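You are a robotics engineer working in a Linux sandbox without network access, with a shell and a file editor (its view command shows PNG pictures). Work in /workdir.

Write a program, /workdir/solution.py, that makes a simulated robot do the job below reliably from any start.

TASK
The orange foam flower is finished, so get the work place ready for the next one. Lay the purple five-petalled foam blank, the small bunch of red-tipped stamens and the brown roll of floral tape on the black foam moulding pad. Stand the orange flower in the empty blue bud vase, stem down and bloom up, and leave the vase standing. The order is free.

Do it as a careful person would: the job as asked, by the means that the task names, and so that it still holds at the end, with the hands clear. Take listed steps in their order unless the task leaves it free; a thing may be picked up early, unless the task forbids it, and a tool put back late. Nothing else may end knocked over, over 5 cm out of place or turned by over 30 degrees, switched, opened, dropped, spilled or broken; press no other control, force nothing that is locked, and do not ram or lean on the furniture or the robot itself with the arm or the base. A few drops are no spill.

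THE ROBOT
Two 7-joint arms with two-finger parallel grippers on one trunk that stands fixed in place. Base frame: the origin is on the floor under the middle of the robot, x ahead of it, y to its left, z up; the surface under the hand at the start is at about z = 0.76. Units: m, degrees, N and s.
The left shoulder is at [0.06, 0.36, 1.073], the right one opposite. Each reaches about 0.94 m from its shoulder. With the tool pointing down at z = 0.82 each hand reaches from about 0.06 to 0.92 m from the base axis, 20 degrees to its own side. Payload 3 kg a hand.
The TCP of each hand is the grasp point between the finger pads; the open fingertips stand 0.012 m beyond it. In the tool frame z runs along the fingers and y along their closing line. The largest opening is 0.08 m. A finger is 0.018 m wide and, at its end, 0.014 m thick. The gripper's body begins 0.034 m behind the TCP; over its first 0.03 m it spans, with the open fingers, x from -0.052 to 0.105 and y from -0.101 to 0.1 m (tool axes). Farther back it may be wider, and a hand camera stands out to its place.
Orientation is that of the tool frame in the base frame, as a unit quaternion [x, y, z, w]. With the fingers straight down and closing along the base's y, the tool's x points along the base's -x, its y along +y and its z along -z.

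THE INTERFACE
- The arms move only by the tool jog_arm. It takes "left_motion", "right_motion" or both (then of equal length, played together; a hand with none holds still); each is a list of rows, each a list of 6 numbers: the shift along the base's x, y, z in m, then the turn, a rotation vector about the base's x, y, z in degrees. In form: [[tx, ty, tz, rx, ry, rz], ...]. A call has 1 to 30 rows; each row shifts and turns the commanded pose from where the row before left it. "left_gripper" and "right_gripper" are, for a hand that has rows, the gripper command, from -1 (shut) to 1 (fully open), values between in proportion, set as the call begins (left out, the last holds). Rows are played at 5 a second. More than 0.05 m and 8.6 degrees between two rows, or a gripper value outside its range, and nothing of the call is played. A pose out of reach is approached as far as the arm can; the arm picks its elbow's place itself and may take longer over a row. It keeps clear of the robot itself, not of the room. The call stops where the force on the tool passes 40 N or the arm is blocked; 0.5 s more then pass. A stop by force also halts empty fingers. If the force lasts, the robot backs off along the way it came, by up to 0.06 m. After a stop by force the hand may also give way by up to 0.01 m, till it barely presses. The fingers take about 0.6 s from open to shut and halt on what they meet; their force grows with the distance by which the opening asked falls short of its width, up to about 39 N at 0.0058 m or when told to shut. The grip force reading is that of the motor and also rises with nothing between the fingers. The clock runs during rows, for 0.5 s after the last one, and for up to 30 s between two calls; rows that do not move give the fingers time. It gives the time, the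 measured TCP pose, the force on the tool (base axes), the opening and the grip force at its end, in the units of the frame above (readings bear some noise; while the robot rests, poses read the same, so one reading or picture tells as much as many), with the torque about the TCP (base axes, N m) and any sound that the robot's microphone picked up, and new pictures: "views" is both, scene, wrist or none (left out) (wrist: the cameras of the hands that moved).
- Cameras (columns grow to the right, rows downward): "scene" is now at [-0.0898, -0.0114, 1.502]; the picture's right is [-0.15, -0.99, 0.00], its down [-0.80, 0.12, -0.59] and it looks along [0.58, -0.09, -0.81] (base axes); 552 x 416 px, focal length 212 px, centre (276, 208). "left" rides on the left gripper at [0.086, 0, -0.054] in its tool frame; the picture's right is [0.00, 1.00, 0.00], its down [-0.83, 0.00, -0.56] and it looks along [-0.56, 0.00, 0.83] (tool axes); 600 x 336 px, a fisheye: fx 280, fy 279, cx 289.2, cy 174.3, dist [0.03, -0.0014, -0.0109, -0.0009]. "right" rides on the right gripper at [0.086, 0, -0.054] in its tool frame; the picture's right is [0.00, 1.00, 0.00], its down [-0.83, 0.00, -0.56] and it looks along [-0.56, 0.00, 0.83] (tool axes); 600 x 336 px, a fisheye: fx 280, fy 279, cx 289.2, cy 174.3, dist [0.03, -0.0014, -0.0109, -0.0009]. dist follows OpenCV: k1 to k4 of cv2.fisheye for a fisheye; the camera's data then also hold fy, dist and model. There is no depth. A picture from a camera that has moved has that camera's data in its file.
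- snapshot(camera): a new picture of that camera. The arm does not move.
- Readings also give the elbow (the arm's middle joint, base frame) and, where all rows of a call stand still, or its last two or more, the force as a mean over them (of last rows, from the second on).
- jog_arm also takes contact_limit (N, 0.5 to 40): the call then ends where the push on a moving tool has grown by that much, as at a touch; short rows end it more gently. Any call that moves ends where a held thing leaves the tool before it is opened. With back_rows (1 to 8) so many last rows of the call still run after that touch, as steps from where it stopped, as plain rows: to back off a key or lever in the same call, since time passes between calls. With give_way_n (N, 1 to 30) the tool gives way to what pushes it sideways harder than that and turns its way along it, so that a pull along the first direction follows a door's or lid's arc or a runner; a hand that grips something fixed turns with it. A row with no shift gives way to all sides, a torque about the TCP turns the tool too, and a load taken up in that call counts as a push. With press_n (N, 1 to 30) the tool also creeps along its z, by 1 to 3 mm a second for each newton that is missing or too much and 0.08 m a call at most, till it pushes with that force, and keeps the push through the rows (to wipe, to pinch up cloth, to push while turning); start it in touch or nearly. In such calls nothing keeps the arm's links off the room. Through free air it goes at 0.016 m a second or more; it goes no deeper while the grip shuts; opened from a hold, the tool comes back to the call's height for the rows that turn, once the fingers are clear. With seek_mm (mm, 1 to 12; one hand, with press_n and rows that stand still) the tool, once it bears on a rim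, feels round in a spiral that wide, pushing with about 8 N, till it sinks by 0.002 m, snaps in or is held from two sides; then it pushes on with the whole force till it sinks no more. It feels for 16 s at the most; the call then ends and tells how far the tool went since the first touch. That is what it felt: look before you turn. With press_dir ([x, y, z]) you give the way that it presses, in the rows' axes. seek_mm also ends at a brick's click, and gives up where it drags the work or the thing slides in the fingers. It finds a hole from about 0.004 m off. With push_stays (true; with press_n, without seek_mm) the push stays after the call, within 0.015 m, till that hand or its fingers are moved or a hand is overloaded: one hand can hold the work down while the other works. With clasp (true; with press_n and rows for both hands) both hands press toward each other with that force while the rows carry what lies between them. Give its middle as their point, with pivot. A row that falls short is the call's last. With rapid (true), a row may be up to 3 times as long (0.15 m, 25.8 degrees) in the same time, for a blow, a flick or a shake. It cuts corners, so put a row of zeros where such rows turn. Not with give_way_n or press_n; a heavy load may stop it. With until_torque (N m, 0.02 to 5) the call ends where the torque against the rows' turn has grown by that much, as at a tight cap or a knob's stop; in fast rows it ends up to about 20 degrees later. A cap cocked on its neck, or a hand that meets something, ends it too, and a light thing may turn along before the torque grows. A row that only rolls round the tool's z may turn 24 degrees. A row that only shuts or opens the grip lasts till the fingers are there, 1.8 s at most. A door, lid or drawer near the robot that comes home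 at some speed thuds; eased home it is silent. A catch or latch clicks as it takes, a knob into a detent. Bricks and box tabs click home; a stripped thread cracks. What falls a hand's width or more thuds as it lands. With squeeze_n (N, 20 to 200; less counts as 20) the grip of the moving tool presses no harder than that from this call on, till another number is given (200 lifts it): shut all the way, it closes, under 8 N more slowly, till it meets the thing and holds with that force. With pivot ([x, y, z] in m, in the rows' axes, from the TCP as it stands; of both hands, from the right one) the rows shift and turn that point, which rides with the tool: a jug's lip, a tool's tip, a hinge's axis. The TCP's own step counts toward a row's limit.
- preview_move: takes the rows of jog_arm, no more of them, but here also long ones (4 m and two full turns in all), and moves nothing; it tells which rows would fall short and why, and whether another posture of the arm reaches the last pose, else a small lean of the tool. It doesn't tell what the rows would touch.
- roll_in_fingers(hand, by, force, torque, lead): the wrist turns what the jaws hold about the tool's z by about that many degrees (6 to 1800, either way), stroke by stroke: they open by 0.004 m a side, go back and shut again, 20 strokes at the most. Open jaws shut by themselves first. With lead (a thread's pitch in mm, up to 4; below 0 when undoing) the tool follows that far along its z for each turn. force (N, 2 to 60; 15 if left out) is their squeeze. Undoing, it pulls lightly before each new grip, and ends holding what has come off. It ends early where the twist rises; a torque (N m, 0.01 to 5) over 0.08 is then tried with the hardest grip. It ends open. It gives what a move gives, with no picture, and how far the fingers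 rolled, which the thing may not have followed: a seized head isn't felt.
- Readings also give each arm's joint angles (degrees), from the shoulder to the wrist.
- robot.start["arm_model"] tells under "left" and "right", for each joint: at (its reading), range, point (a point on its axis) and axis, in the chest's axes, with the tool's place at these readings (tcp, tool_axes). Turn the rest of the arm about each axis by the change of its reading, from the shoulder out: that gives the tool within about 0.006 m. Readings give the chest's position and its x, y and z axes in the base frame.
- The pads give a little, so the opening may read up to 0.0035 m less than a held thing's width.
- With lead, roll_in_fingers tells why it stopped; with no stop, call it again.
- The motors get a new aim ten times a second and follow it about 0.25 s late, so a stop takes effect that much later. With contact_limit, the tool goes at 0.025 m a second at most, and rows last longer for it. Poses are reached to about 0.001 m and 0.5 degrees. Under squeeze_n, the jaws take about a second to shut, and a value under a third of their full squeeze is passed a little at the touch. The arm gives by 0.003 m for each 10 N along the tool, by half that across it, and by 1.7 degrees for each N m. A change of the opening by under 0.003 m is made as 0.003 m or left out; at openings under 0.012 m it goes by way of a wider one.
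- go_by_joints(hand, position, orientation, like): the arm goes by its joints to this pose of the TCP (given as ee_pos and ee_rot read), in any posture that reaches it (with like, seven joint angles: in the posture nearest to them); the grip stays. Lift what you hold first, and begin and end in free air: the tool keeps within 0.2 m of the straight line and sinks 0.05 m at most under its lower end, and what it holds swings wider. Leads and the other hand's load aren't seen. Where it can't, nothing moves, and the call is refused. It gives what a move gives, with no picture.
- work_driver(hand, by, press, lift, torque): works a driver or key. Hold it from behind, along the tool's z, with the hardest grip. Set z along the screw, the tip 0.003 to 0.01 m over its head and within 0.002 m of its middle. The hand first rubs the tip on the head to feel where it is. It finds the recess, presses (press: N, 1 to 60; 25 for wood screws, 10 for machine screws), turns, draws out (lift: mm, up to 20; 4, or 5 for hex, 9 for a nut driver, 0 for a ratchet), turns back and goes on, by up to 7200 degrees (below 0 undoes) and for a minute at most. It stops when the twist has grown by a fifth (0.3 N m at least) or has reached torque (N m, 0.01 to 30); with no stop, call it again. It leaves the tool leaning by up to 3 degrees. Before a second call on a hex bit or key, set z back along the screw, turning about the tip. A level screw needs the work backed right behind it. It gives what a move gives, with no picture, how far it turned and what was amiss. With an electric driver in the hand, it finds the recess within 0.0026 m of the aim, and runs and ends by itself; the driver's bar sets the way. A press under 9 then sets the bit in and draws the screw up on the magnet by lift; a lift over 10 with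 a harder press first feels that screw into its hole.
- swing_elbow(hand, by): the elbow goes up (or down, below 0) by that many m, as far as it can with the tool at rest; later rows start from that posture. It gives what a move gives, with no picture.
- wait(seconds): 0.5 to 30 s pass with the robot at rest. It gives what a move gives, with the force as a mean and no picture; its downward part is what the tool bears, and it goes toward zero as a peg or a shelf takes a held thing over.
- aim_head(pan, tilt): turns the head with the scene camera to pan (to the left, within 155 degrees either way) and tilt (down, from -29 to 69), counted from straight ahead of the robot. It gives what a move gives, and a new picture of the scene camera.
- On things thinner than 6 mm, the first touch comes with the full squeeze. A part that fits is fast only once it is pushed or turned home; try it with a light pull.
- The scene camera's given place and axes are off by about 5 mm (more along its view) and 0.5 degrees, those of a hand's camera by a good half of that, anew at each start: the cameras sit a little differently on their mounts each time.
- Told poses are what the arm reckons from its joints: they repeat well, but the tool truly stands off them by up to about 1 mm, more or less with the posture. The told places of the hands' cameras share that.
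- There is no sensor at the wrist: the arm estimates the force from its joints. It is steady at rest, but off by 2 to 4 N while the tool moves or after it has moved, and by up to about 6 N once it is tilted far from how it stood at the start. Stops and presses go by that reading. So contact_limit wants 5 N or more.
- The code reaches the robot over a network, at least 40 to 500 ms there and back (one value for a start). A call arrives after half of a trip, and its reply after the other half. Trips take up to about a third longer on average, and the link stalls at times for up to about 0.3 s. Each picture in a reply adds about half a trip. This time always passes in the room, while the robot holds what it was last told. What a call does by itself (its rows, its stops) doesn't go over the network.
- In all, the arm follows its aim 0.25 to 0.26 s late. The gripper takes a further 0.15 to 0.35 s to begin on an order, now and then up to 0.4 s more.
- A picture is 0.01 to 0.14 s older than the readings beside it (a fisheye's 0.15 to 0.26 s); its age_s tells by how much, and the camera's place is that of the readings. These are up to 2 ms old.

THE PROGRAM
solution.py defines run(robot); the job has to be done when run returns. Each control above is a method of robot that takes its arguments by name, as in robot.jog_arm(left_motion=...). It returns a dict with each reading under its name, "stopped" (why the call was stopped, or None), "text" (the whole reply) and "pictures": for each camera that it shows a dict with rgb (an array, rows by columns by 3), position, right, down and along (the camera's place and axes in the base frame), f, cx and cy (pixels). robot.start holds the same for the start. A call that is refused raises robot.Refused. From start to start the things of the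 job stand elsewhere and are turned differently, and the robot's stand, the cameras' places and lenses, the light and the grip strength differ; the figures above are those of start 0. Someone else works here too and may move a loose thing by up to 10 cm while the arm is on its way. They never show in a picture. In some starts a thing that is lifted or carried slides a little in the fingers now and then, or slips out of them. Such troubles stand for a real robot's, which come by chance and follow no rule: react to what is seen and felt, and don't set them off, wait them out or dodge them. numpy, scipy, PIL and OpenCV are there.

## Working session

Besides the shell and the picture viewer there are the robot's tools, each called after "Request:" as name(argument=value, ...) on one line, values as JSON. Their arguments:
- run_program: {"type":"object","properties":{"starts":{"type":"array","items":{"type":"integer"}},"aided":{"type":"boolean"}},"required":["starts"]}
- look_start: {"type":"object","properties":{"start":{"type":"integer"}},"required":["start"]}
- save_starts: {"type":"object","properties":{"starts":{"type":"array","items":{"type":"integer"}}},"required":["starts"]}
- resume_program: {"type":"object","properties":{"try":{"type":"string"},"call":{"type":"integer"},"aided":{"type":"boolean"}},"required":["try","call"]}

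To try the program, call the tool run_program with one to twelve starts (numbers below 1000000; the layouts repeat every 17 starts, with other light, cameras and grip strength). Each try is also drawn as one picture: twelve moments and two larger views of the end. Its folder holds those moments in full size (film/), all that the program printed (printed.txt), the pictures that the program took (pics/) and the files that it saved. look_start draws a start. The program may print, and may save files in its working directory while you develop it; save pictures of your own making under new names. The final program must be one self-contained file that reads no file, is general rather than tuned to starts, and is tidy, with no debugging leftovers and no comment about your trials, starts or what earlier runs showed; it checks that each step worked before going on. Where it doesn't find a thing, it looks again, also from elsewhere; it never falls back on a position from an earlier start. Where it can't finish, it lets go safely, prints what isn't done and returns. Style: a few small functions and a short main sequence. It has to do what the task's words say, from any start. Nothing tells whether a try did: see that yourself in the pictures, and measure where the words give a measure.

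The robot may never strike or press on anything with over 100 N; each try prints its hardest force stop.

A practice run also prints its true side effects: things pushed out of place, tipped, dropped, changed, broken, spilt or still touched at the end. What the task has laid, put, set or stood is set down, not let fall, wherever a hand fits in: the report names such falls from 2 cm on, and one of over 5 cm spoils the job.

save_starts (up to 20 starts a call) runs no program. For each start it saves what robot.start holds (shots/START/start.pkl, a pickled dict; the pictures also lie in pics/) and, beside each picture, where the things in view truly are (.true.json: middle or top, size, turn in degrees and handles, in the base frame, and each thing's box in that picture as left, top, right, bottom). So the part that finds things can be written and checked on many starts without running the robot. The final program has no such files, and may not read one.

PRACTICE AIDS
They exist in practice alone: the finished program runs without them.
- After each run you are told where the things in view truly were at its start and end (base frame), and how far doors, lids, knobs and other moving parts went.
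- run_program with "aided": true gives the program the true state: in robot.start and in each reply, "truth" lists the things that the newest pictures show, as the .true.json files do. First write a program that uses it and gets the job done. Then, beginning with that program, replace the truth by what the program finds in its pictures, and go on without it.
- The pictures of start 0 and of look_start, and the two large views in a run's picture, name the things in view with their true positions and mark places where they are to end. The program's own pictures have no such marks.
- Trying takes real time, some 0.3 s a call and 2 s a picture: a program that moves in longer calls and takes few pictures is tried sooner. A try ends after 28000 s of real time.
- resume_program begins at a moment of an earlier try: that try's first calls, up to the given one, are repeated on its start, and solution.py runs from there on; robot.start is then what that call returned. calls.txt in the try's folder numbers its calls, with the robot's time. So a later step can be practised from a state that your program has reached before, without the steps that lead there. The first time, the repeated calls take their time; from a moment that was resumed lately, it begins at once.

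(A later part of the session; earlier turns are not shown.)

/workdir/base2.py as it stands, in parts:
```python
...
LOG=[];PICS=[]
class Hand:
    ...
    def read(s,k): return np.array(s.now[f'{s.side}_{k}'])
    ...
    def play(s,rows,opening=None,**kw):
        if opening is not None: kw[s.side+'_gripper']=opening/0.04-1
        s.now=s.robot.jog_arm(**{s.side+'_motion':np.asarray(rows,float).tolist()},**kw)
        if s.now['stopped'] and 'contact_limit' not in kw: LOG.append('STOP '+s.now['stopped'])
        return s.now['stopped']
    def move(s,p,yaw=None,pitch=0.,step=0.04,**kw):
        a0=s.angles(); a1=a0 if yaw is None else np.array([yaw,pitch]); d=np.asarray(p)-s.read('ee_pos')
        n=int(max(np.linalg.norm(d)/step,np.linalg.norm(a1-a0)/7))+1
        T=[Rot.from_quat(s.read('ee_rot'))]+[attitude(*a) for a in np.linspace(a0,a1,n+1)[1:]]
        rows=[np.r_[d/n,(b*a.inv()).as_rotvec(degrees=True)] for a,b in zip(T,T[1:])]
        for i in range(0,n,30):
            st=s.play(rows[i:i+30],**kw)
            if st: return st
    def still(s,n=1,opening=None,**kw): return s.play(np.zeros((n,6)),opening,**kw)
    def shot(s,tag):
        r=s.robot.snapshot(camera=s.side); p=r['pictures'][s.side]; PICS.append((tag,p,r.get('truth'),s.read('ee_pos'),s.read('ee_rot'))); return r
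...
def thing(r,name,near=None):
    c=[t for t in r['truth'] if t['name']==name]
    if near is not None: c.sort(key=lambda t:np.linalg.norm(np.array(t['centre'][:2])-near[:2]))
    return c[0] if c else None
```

Request:
run_program(starts=[32,24], aided=true)

```text
start 32: the program ran to its end; ended at 122 s after 88 calls; force stops 0; side effects: none; picture: runs/013_start32/film.png
truly, at the start (base frame, m): floral tape roll middle [0.348, -0.216, 0.766], turned -30.0 degrees; moulding pad middle [0.657, -0.103, 0.766]; foam flower blank middle [0.45, -0.2, 0.76], its own corners [[0.426, -0.219, 0.76], [0.46, -0.228, 0.76], [0.48, -0.195, 0.76], [0.451, -0.171, 0.76]], 100% lying open; stamen bunch middle [0.419, -0.108, 0.763], turned -158.0 degrees; foam flower middle [0.478, 0.073, 0.775], turned -90.0 degrees; blue bud vase top [0.613, 0.055, 0.768], turned -154.0 degrees; foam flower blank middle [0.583, -0.255, 0.763], its own corners [[0.552, -0.256, 0.763], [0.574, -0.283, 0.763], [0.61, -0.269, 0.763], [0.602, -0.233, 0.763]], 100% lying open; bud vase middle [0.613, 0.055, 0.812], turned -154.0 degrees; foam leaf middle [0.586, 0.26, 0.764], its own corners [[0.575, 0.284, 0.764], [0.571, 0.242, 0.764], [0.592, 0.238, 0.764], [0.605, 0.277, 0.764]], 100% lying open; iron middle [0.786, -0.336, 0.858], turned -63.0 degrees; blank tray middle [0.625, 0.31, 0.767], turned -90.0 degrees; foam flower blank middle [0.661, 0.31, 0.764], its own corners [[0.631, 0.306, 0.764], [0.655, 0.281, 0.764], [0.689, 0.299, 0.764], [0.677, 0.334, 0.764]], 100% lying open; foam flower blank middle [0.641, -0.06, 0.769], its own corners [[0.614, -0.048, 0.769], [0.622, -0.082, 0.769], [0.66, -0.084, 0.769], [0.668, -0.047, 0.769]], 100% lying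 open; foam leaf middle [0.585, 0.362, 0.764], its own corners [[0.567, 0.38, 0.764], [0.577, 0.34, 0.764], [0.598, 0.343, 0.764], [0.597, 0.385, 0.764]], 100% lying open; cutting mat middle [0.725, -0.15, 0.761], turned -90.0 degrees; ball tool middle [0.773, 0.29, 0.77], turned 90.0 degrees
truly, at the end (base frame, m): floral tape roll middle [0.348, -0.216, 0.766], turned -30.0 degrees; moulding pad middle [0.657, -0.103, 0.766]; foam flower blank middle [0.462, -0.189, 0.768], its own corners [[0.442, -0.195, 0.766], [0.465, -0.211, 0.765], [0.481, -0.178, 0.771], [0.463, -0.172, 0.761]], 65% lying open; stamen bunch middle [0.419, -0.108, 0.763], turned -158.0 degrees; foam flower middle [0.478, 0.073, 0.775], turned -90.0 degrees; blue bud vase top [0.613, 0.055, 0.768], turned -154.0 degrees; foam flower blank middle [0.583, -0.255, 0.763], its own corners [[0.552, -0.256, 0.763], [0.574, -0.283, 0.763], [0.61, -0.269, 0.763], [0.602, -0.233, 0.763]], 100% lying open; foam flower blank middle [0.641, -0.06, 0.769], its own corners [[0.614, -0.048, 0.769], [0.622, -0.082, 0.769], [0.66, -0.084, 0.769], [0.668, -0.047, 0.769]], 100% lying open; bud vase middle [0.613, 0.055, 0.812], turned -154.0 degrees; cutting mat middle [0.725, -0.15, 0.761], turned -90.0 degrees; foam leaf middle [0.586, 0.26, 0.764], its own corners [[0.575, 0.284, 0.764], [0.571, 0.242, 0.764], [0.592, 0.238, 0.764], [0.605, 0.277, 0.764]], 100% lying open; blank tray middle [0.625, 0.31, 0.767], turned -90.0 degrees; foam flower blank middle [0.661, 0.31, 0.764], its own corners [[0.631, 0.306, 0.764], [0.655, 0.281, 0.764], [0.689, 0.299, 0.764], [0.677, 0.334, 0.764]], 100% lying open; iron middle [0.786, -0.336, 0.858], turned -63.0 degrees; loose tape end middle [0.767, -0.082, 0.773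], its own corners [[0.785, -0.138, 0.763], [0.798, -0.096, 0.774], [0.798, -0.095, 0.763], [0.775, -0.141, 0.763]], 93% lying open; floral tape roll middle [0.768, -0.081, 0.768], turned -90.0 degrees

start 24: the program ran to its end; ended at 130 s after 88 calls; force stops 0; side effects: none; picture: runs/013_start24/film.png
truly, at the start (base frame, m): floral tape roll middle [0.587, -0.28, 0.766], turned 35.0 degrees; moulding pad middle [0.807, -0.103, 0.766]; foam flower blank middle [0.6, -0.2, 0.76], its own corners [[0.576, -0.219, 0.76], [0.61, -0.228, 0.76], [0.63, -0.195, 0.76], [0.601, -0.171, 0.76]], 100% lying open; stamen bunch middle [0.529, -0.15, 0.763], turned 76.0 degrees; foam flower middle [0.628, 0.073, 0.775], turned -90.0 degrees; blue bud vase top [0.827, 0.078, 0.768], turned -180.0 degrees; foam leaf middle [0.736, 0.26, 0.764], its own corners [[0.725, 0.284, 0.764], [0.721, 0.242, 0.764], [0.742, 0.238, 0.764], [0.755, 0.277, 0.764]], 100% lying open; foam flower blank middle [0.733, -0.255, 0.763], its own corners [[0.702, -0.256, 0.763], [0.724, -0.283, 0.763], [0.76, -0.269, 0.763], [0.752, -0.233, 0.763]], 100% lying open; bud vase middle [0.827, 0.078, 0.812], turned -180.0 degrees; blank tray middle [0.775, 0.31, 0.767], turned -90.0 degrees; foam leaf middle [0.735, 0.362, 0.764], its own corners [[0.717, 0.38, 0.764], [0.727, 0.34, 0.764], [0.748, 0.343, 0.764], [0.747, 0.385, 0.764]], 100% lying open; foam flower blank middle [0.791, -0.06, 0.769], its own corners [[0.764, -0.048, 0.769], [0.772, -0.082, 0.769], [0.81, -0.084, 0.769], [0.818, -0.047, 0.769]], 100% lying open; foam flower blank middle [0.811, 0.31, 0.764], its own corners [[0.781, 0.306, 0.764], [0.805, 0.281, 0.764], [0.839, 0.299, 0.764], [0.827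, 0.334, 0.764]], 100% lying open; sponge middle [0.755, -0.535, 0.776]; iron middle [0.936, -0.336, 0.858], turned -63.0 degrees; foam flower blank middle [0.811, 0.384, 0.764], its own corners [[0.783, 0.396, 0.764], [0.791, 0.362, 0.764], [0.83, 0.36, 0.764], [0.837, 0.397, 0.764]], 100% lying open
truly, at the end (base frame, m): floral tape roll middle [0.587, -0.28, 0.766], turned 35.0 degrees; moulding pad middle [0.807, -0.103, 0.766]; foam flower blank middle [0.611, -0.204, 0.767], its own corners [[0.593, -0.219, 0.773], [0.616, -0.224, 0.765], [0.64, -0.203, 0.77], [0.616, -0.186, 0.765]], 78% lying open; stamen bunch middle [0.529, -0.15, 0.763], turned 76.0 degrees; foam flower middle [0.628, 0.073, 0.775], turned -90.0 degrees; blue bud vase top [0.827, 0.078, 0.768], turned -180.0 degrees; foam flower blank middle [0.733, -0.255, 0.763], its own corners [[0.702, -0.256, 0.763], [0.724, -0.283, 0.763], [0.76, -0.269, 0.763], [0.752, -0.233, 0.763]], 100% lying open; foam flower blank middle [0.791, -0.06, 0.769], its own corners [[0.764, -0.048, 0.769], [0.772, -0.082, 0.769], [0.81, -0.084, 0.769], [0.818, -0.047, 0.769]], 100% lying open; cutting mat middle [0.875, -0.15, 0.761], turned -90.0 degrees; iron middle [0.936, -0.336, 0.858], turned -63.0 degrees; loose tape end middle [0.917, -0.082, 0.773], its own corners [[0.935, -0.138, 0.763], [0.948, -0.096, 0.774], [0.948, -0.095, 0.763], [0.925, -0.141, 0.763]], 93% lying open; floral tape roll middle [0.918, -0.081, 0.768], turned -90.0 degrees; foam leaf middle [0.736, 0.26, 0.764], its own corners [[0.725, 0.284, 0.764], [0.721, 0.242, 0.764], [0.742, 0.238, 0.764], [0.755, 0.277, 0.764]], 100% lying open; bud vase middle [0.827, 0.078, 0.812], turned -180.0 degrees; sponge middle [0.755, -0.535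, 0.776]; blank tray middle [0.775, 0.31, 0.767], turned -90.0 degrees
```

```bash
cd /workdir; cat runs/013*/log.txt; python3 - <<'EOF'
import pickle,cv2,numpy as np
rows=[]
for s in (32,24):
    D=pickle.load(open(f'runs/013_start{s}/data.pkl','rb'))
    for tag,y0 in (('held',10),('after',70)):
        r=[cv2.resize(p['rgb'][::-1,::-1,::-1][y0:y0+150,235:385],(190,190)) for t,p,*_ in D if t==tag]
        rows.append(np.hstack(r+[np.zeros_like(r[0])]*(7-len(r))))
cv2.imwrite('v/a.png',np.vstack(rows))
EOF
```

```text
(0.013, 0, 0.018, 0) o0.0017 41.1 held z0.789 top0.801 low0.771 open0.65 -> Fz0.0 d[ 0.001 -0.001  0.005] top0.775 open0.94
(0.02, 0.006, 0.018, 0) o0.0055 0.0 held z0.794 top0.805 low0.785 open0.67 -> Fz1.0 d[0.    0.001 0.   ] top0.773 open0.87
(0.016, 0, 0.018, 90) o0.0019 40.9 held z0.791 top0.805 low0.772 open0.58 -> Fz0.4 d[-0.002  0.     0.   ] top0.778 open0.97
(0.016, 0, 0.018, 18) o0.0019 38.3 held z0.794 top0.803 low0.782 open0.81 -> Fz0.3 d[ 0.007 -0.004  0.001] top0.779 open0.9
(0.016, 0, 0.012, 0) o0.0019 39.5 held z0.792 top0.802 low0.777 open0.7 -> Fz1.3 d[ 0.001 -0.001 -0.001] top0.776 open0.9
(0.016, 0, -1, 0) o0.0019 41.2 held z0.794 top0.803 low0.78 open0.58 -> Fz1.6 d[0.001 0.012 0.001] top0.777 open0.8
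(0.018, 0, 0.018, 0) o0.0024 21.0 held z0.795 top0.805 low0.783 open0.52 -> Fz0.0 d[ 0.003 -0.011  0.001] top0.774 open0.78
(0.018, 0, 0.018, 0) o0.0019 29.9 held z0.792 top0.802 low0.782 open0.79 -> Fz1.5 d[-0.001  0.     0.002] top0.768 open1.0
(0.018, 0, 0.01, 0) o0.0019 29.9 held z0.791 top0.802 low0.774 open0.5 -> Fz2.5 d[ 0.001 -0.005  0.002] top0.77 open0.97
(0.014, 0, 0.018, 0) o0.0019 29.9 held z0.792 top0.802 low0.778 open0.71 -> Fz0.5 d[ 0.005 -0.001 -0.001] top0.77 open0.93
(0.018, 0.005, 0.018, 0) o0.0049 0.1 held z0.796 top0.807 low0.787 open0.78 -> Fz0.6 d[-0.002  0.002  0.001] top0.772 open0.88
(0.018, 0, 0.018, 36) o0.0023 18.1 held z0.797 top0.809 low0.785 open0.54 -> Fz1.8 d[ 0.001 -0.002  0.002] top0.78 open0.76
(0.018, 0, -1, 0) o0.0023 26.3 held z0.799 top0.811 low0.785 open0.45 -> Fz2.1 d[0.005 0.015 0.002] top0.776 open0.69
(0.018, 0, 0.018, 0) o0.0027 14.7 held z0.801 top0.814 low0.788 open0.39 -> Fz1.4 d[0.003 0.002 0.   ] top0.78 open0.65
```

View /workdir/v/a.png

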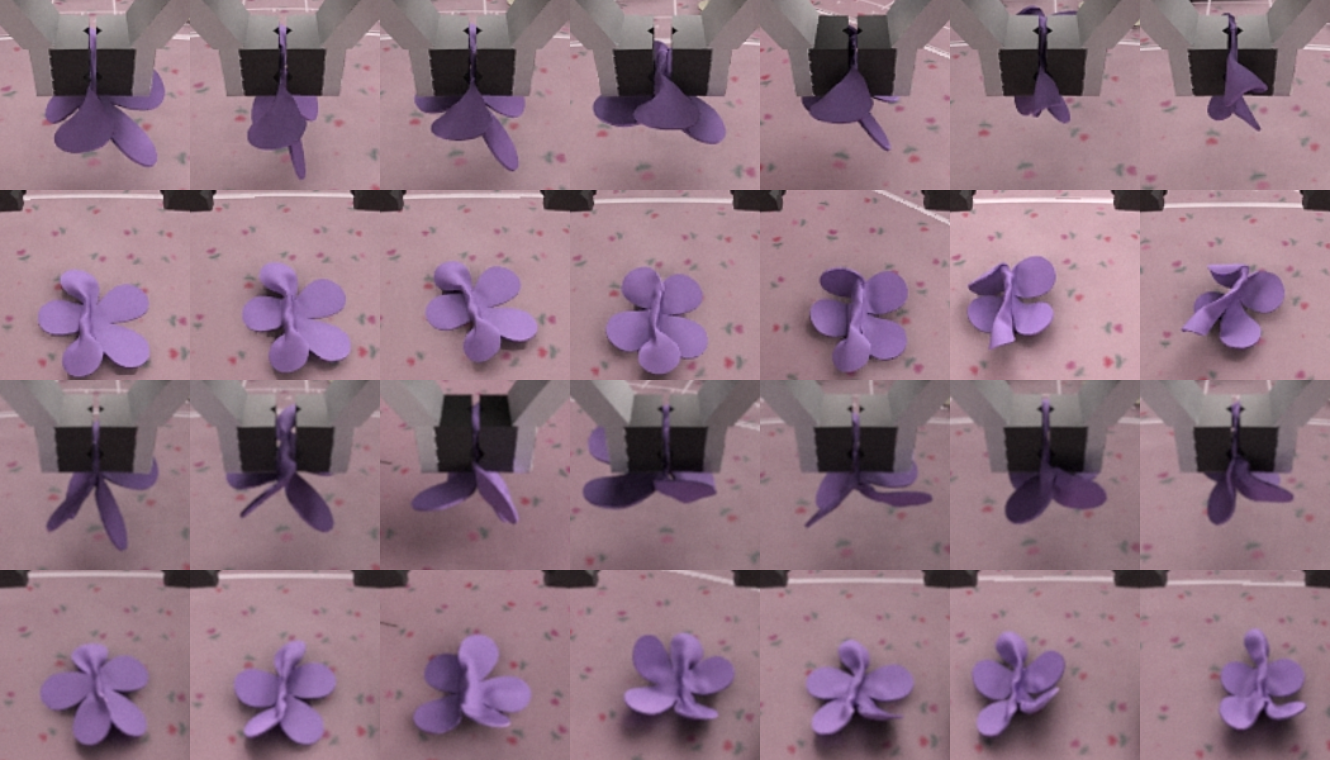

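```bash
cd /workdir; cat > exp.py <<'EOF'
def run(robot):
    try: go(robot)
    finally:
        open('log.txt','w').write('\n'.join(LOG)+'\n'); pickle.dump(PICS,open('data.pkl','wb'))
def go(robot):
    L,R=Hand(robot,'left'),Hand(robot,'right'); s0=robot.start
    pad=np.array(thing(s0,'moulding pad')['centre']); k=int(round((pad[0]-0.657)/0.05))
    V={0:[(0.020,0.007),(0.024,0.009),(0.018,0.0045),(0.026,0.011)],1:[(0.024,0.009),(0.018,0.0045),(0.022,0.006),(0.02,0.008)],2:[(0.018,0.005),(0.020,0.007),(0.016,0.004),(0.022,0.008)]}[k]
    for (o,sh),off,H in zip(V,([-0.207,-0.097,0],[-0.074,-0.152,0],[0.004,0.413,0],[0.004,0.487,0]),(R,R,L,L)):
        c=pad+off
        H.move(H.read('ee_pos')*[1,1,0]+[0,0,1.03]); H.move([c[0]-0.03,c[1],1.03],0,opening=o); H.move([c[0],c[1],0.86]); b=thing(H.shot('before'),'foam flower blank',c); c=np.array(b['centre'])
        H.move([c[0],c[1],0.79]); H.move([c[0],c[1],0.765],contact_limit=5,step=0.003); z=H.read('ee_pos')[2]
        H.still(2,press_n=6); H.still(5,sh,press_n=6); H.move([c[0],c[1],0.815],step=0.02); H.play([[-.03,0,0,0,0,0]]*2+[[.03,0,0,0,0,0]]*2)
        b=thing(H.shot('held'),'foam flower blank',c)
        LOG.append(f"{(o,sh)} z{z} o{H.read('opening')} {H.read('finger_force')} held z{b['centre'][2]} top{b['top_z']} low{min(x[2] for x in b['corners']+b['own_corners'])} open{b['lies_open']}")
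        if b['centre'][2]>0.778: H.move([c[0],c[1],z+0.011],step=0.01)
        H.still(4,0.04); H.move([c[0],c[1],0.84],step=0.02); H.still(10); b=thing(H.shot('after'),'foam flower blank',c)
        LOG[-1]+=f" -> d{np.array(b['centre'])-c} ridge{b['top_z']-c[2]:.3f} open{b['lies_open']}"
EOF
cat base2.py exp.py > solution.py
```

```text
(no output)
```

Request:
run_program(starts=[32,19,20], aided=true)

```text
start 32: the program ran to its end; ended at 85 s after 64 calls; force stops 0; side effects: none; picture: runs/014_start32/film.png
truly, at the start (base frame, m): floral tape roll middle [0.348, -0.216, 0.766], turned -30.0 degrees; moulding pad middle [0.657, -0.103, 0.766]; foam flower blank middle [0.45, -0.2, 0.76], its own corners [[0.426, -0.219, 0.76], [0.46, -0.228, 0.76], [0.48, -0.195, 0.76], [0.451, -0.171, 0.76]], 100% lying open; stamen bunch middle [0.419, -0.108, 0.763], turned -158.0 degrees; foam flower middle [0.478, 0.073, 0.775], turned -90.0 degrees; blue bud vase top [0.613, 0.055, 0.768], turned -154.0 degrees; foam flower blank middle [0.583, -0.255, 0.763], its own corners [[0.552, -0.256, 0.763], [0.574, -0.283, 0.763], [0.61, -0.269, 0.763], [0.602, -0.233, 0.763]], 100% lying open; bud vase middle [0.613, 0.055, 0.812], turned -154.0 degrees; foam leaf middle [0.586, 0.26, 0.764], its own corners [[0.575, 0.284, 0.764], [0.571, 0.242, 0.764], [0.592, 0.238, 0.764], [0.605, 0.277, 0.764]], 100% lying open; iron middle [0.786, -0.336, 0.858], turned -63.0 degrees; blank tray middle [0.625, 0.31, 0.767], turned -90.0 degrees; foam flower blank middle [0.661, 0.31, 0.764], its own corners [[0.631, 0.306, 0.764], [0.655, 0.281, 0.764], [0.689, 0.299, 0.764], [0.677, 0.334, 0.764]], 100% lying open; foam flower blank middle [0.641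, -0.06, 0.769], its own corners [[0.614, -0.048, 0.769], [0.622, -0.082, 0.769], [0.66, -0.084, 0.769], [0.668, -0.047, 0.769]], 100% lying open; foam leaf middle [0.585, 0.362, 0.764], its own corners [[0.567, 0.38, 0.764], [0.577, 0.34, 0.764], [0.598, 0.343, 0.764], [0.597, 0.385, 0.764]], 100% lying open; cutting mat middle [0.725, -0.15, 0.761], turned -90.0 degrees; ball tool middle [0.773, 0.29, 0.77], turned 90.0 degrees
truly, at the end (base frame, m): floral tape roll middle [0.348, -0.216, 0.766], turned -30.0 degrees; moulding pad middle [0.657, -0.103, 0.766]; foam flower blank middle [0.45, -0.201, 0.765], its own corners [[0.426, -0.213, 0.764], [0.459, -0.224, 0.76], [0.48, -0.199, 0.763], [0.449, -0.176, 0.761]], 93% lying open; stamen bunch middle [0.419, -0.108, 0.763], turned -158.0 degrees; foam flower middle [0.478, 0.073, 0.775], turned -90.0 degrees; blue bud vase top [0.613, 0.055, 0.768], turned -154.0 degrees; foam flower blank middle [0.663, 0.384, 0.768], its own corners [[0.635, 0.393, 0.768], [0.647, 0.363, 0.765], [0.684, 0.365, 0.765], [0.689, 0.396, 0.766]], 100% lying open; foam flower blank middle [0.582, -0.256, 0.767], its own corners [[0.552, -0.253, 0.765], [0.575, -0.279, 0.763], [0.608, -0.266, 0.767], [0.602, -0.24, 0.764]], 90% lying open; foam flower blank middle [0.662, 0.311, 0.768], its own corners [[0.632, 0.31, 0.77], [0.657, 0.286, 0.764], [0.69, 0.304, 0.769], [0.678, 0.331, 0.765]], 93% lying open; foam leaf middle [0.585, 0.362, 0.764], its own corners [[0.567, 0.38, 0.764], [0.577, 0.34, 0.764], [0.598, 0.343, 0.764], [0.597, 0.385, 0.764]], 100% lying open; blank tray middle [0.625, 0.31, 0.767], turned -90.0 degrees; ball tool middle [0.773, 0.29, 0.77], turned 90.0 degrees; foam leaf middle [0.586, 0.26, 0.764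], its own corners [[0.575, 0.284, 0.764], [0.571, 0.242, 0.764], [0.592, 0.238, 0.764], [0.605, 0.277, 0.764]], 100% lying open; drying tray middle [0.7, 0.53, 0.771], turned -90.0 degrees; iron middle [0.786, -0.336, 0.858], turned -63.0 degrees; ball tool middle [0.805, 0.29, 0.77], turned 90.0 degrees

start 19: the program ran to its end; ended at 91 s after 64 calls; force stops 0; side effects: none; picture: runs/014_start19/film.png
truly, at the start (base frame, m): floral tape roll middle [0.418, -0.013, 0.766], turned -34.0 degrees; moulding pad middle [0.707, 0.047, 0.766]; foam flower blank middle [0.5, -0.05, 0.76], its own corners [[0.476, -0.069, 0.76], [0.51, -0.078, 0.76], [0.53, -0.045, 0.76], [0.501, -0.021, 0.76]], 100% lying open; stamen bunch middle [0.463, -0.349, 0.763], turned 119.0 degrees; foam flower middle [0.528, 0.223, 0.775], turned -90.0 degrees; blue bud vase top [0.709, 0.28, 0.768], turned -75.0 degrees; iron middle [0.836, -0.186, 0.858], turned -63.0 degrees; bud vase middle [0.709, 0.28, 0.812], turned -75.0 degrees; foam flower blank middle [0.633, -0.105, 0.763], its own corners [[0.602, -0.106, 0.763], [0.624, -0.133, 0.763], [0.66, -0.119, 0.763], [0.652, -0.083, 0.763]], 100% lying open; foam leaf middle [0.636, 0.41, 0.764], its own corners [[0.625, 0.434, 0.764], [0.621, 0.392, 0.764], [0.642, 0.388, 0.764], [0.655, 0.427, 0.764]], 100% lying open; blank tray middle [0.675, 0.46, 0.767], turned -90.0 degrees; foam flower blank middle [0.711, 0.46, 0.764], its own corners [[0.681, 0.456, 0.764], [0.705, 0.431, 0.764], [0.739, 0.449, 0.764], [0.727, 0.484, 0.764]], 100% lying open; foam leaf middle [0.635, 0.512, 0.764], its own corners [[0.617, 0.53, 0.764], [0.627, 0.49, 0.764], [0.648, 0.493, 0.764], [0.647, 0.535, 0.764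]], 100% lying open; cutting mat middle [0.775, 0.0, 0.761], turned -90.0 degrees; sponge middle [0.655, -0.385, 0.776]; foam flower blank middle [0.691, 0.09, 0.769], its own corners [[0.664, 0.102, 0.769], [0.672, 0.068, 0.769], [0.71, 0.066, 0.769], [0.718, 0.103, 0.769]], 100% lying open
truly, at the end (base frame, m): floral tape roll middle [0.418, -0.013, 0.766], turned -34.0 degrees; moulding pad middle [0.707, 0.047, 0.766]; foam flower blank middle [0.501, -0.049, 0.764], its own corners [[0.476, -0.06, 0.763], [0.508, -0.073, 0.761], [0.531, -0.048, 0.762], [0.503, -0.025, 0.761]], 93% lying open; foam flower middle [0.528, 0.223, 0.775], turned -90.0 degrees; blue bud vase top [0.709, 0.28, 0.768], turned -75.0 degrees; foam flower blank middle [0.712, 0.533, 0.768], its own corners [[0.684, 0.541, 0.765], [0.693, 0.516, 0.765], [0.732, 0.515, 0.765], [0.738, 0.542, 0.767]], 94% lying open; foam flower blank middle [0.632, -0.104, 0.767], its own corners [[0.602, -0.102, 0.765], [0.625, -0.127, 0.763], [0.658, -0.113, 0.768], [0.65, -0.087, 0.764]], 89% lying open; foam flower blank middle [0.711, 0.46, 0.769], its own corners [[0.681, 0.46, 0.773], [0.706, 0.436, 0.765], [0.739, 0.453, 0.769], [0.727, 0.478, 0.765]], 87% lying open; foam leaf middle [0.635, 0.512, 0.764], its own corners [[0.617, 0.53, 0.764], [0.627, 0.49, 0.764], [0.648, 0.493, 0.764], [0.647, 0.535, 0.764]], 100% lying open; blank tray middle [0.675, 0.46, 0.767], turned -90.0 degrees; ball tool middle [0.823, 0.44, 0.77], turned 90.0 degrees; foam leaf middle [0.636, 0.41, 0.764], its own corners [[0.625, 0.434, 0.764], [0.621, 0.392, 0.764], [0.642, 0.388, 0.764], [0.655, 0.427, 0.764]], 100% lying open; drying tray middle [0.75, 0.68, 0.771], turned -90.0 degrees; iron middle [0.836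, -0.186, 0.858], turned -63.0 degrees; ball tool middle [0.855, 0.44, 0.77], turned 90.0 degrees; tool tray middle [0.855, 0.44, 0.77], turned -90.0 degrees

start 20: the program ran to its end; ended at 111 s after 64 calls; force stops 0; side effects: none; picture: runs/014_start20/film.png
truly, at the start (base frame, m): floral tape roll middle [0.457, -0.109, 0.766], turned -67.0 degrees; moulding pad middle [0.757, -0.103, 0.766]; foam flower blank middle [0.55, -0.2, 0.76], its own corners [[0.526, -0.219, 0.76], [0.56, -0.228, 0.76], [0.58, -0.195, 0.76], [0.551, -0.171, 0.76]], 100% lying open; stamen bunch middle [0.545, -0.425, 0.763], turned -161.0 degrees; foam flower middle [0.578, 0.073, 0.775], turned -90.0 degrees; blue bud vase top [0.719, 0.032, 0.768], turned 177.0 degrees; foam leaf middle [0.686, 0.26, 0.764], its own corners [[0.675, 0.283, 0.764], [0.671, 0.242, 0.764], [0.692, 0.237, 0.764], [0.705, 0.277, 0.764]], 100% lying open; blank tray middle [0.725, 0.31, 0.767], turned -90.0 degrees; bud vase middle [0.719, 0.032, 0.812], turned 177.0 degrees; foam leaf middle [0.685, 0.362, 0.764], its own corners [[0.667, 0.38, 0.764], [0.677, 0.34, 0.764], [0.698, 0.342, 0.764], [0.697, 0.384, 0.764]], 100% lying open; foam flower blank middle [0.761, 0.31, 0.764], its own corners [[0.731, 0.306, 0.764], [0.755, 0.281, 0.764], [0.789, 0.299, 0.764], [0.777, 0.334, 0.764]], 100% lying open; foam flower blank middle [0.683, -0.255, 0.763], its own corners [[0.652, -0.256, 0.763], [0.674, -0.283, 0.763], [0.71, -0.269, 0.763], [0.702, -0.233, 0.763]], 100% lying open; foam flower blank middle [0.761, 0.384, 0.764], its own corners [[0.733, 0.396, 0.764], [0.741, 0.362, 0.764], [0.78, 0.36, 0.764], [0.787, 0.396, 0.764]], 100% lying open; ball tool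 middle [0.873, 0.29, 0.77], turned 90.0 degrees; iron middle [0.886, -0.336, 0.858], turned -63.0 degrees; foam flower blank middle [0.741, -0.06, 0.769], its own corners [[0.714, -0.048, 0.769], [0.722, -0.082, 0.769], [0.76, -0.084, 0.769], [0.768, -0.048, 0.769]], 100% lying open
truly, at the end (base frame, m): floral tape roll middle [0.457, -0.109, 0.766], turned -67.0 degrees; moulding pad middle [0.757, -0.103, 0.766]; foam flower blank middle [0.551, -0.201, 0.763], its own corners [[0.525, -0.212, 0.763], [0.559, -0.225, 0.761], [0.58, -0.198, 0.761], [0.552, -0.177, 0.76]], 96% lying open; stamen bunch middle [0.545, -0.425, 0.763], turned -161.0 degrees; foam flower middle [0.578, 0.073, 0.775], turned -90.0 degrees; blue bud vase top [0.719, 0.032, 0.768], turned 177.0 degrees; foam flower blank middle [0.763, 0.382, 0.769], its own corners [[0.735, 0.388, 0.766], [0.747, 0.363, 0.765], [0.783, 0.366, 0.766], [0.789, 0.391, 0.767]], 90% lying open; foam flower blank middle [0.682, -0.254, 0.766], its own corners [[0.652, -0.255, 0.765], [0.676, -0.278, 0.763], [0.709, -0.265, 0.768], [0.702, -0.237, 0.764]], 96% lying open; foam flower blank middle [0.762, 0.31, 0.767], its own corners [[0.732, 0.309, 0.77], [0.756, 0.285, 0.764], [0.79, 0.303, 0.768], [0.778, 0.33, 0.765]], 97% lying open; foam leaf middle [0.685, 0.362, 0.764], its own corners [[0.667, 0.38, 0.764], [0.678, 0.34, 0.764], [0.698, 0.343, 0.764], [0.697, 0.384, 0.764]], 100% lying open; blank tray middle [0.725, 0.31, 0.767], turned -90.0 degrees; foam leaf middle [0.686, 0.26, 0.764], its own corners [[0.675, 0.283, 0.764], [0.671, 0.242, 0.764], [0.692, 0.237, 0.764], [0.705, 0.277, 0.764]], 100% lying open; ball tool middle [0.873, 0.29, 0.77], turned 90.0 degrees; drying tray middle [0.8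, 0.53, 0.771], turned -90.0 degrees; iron middle [0.886, -0.336, 0.858], turned -63.0 degrees; ball tool middle [0.905, 0.29, 0.77], turned 90.0 degrees
```

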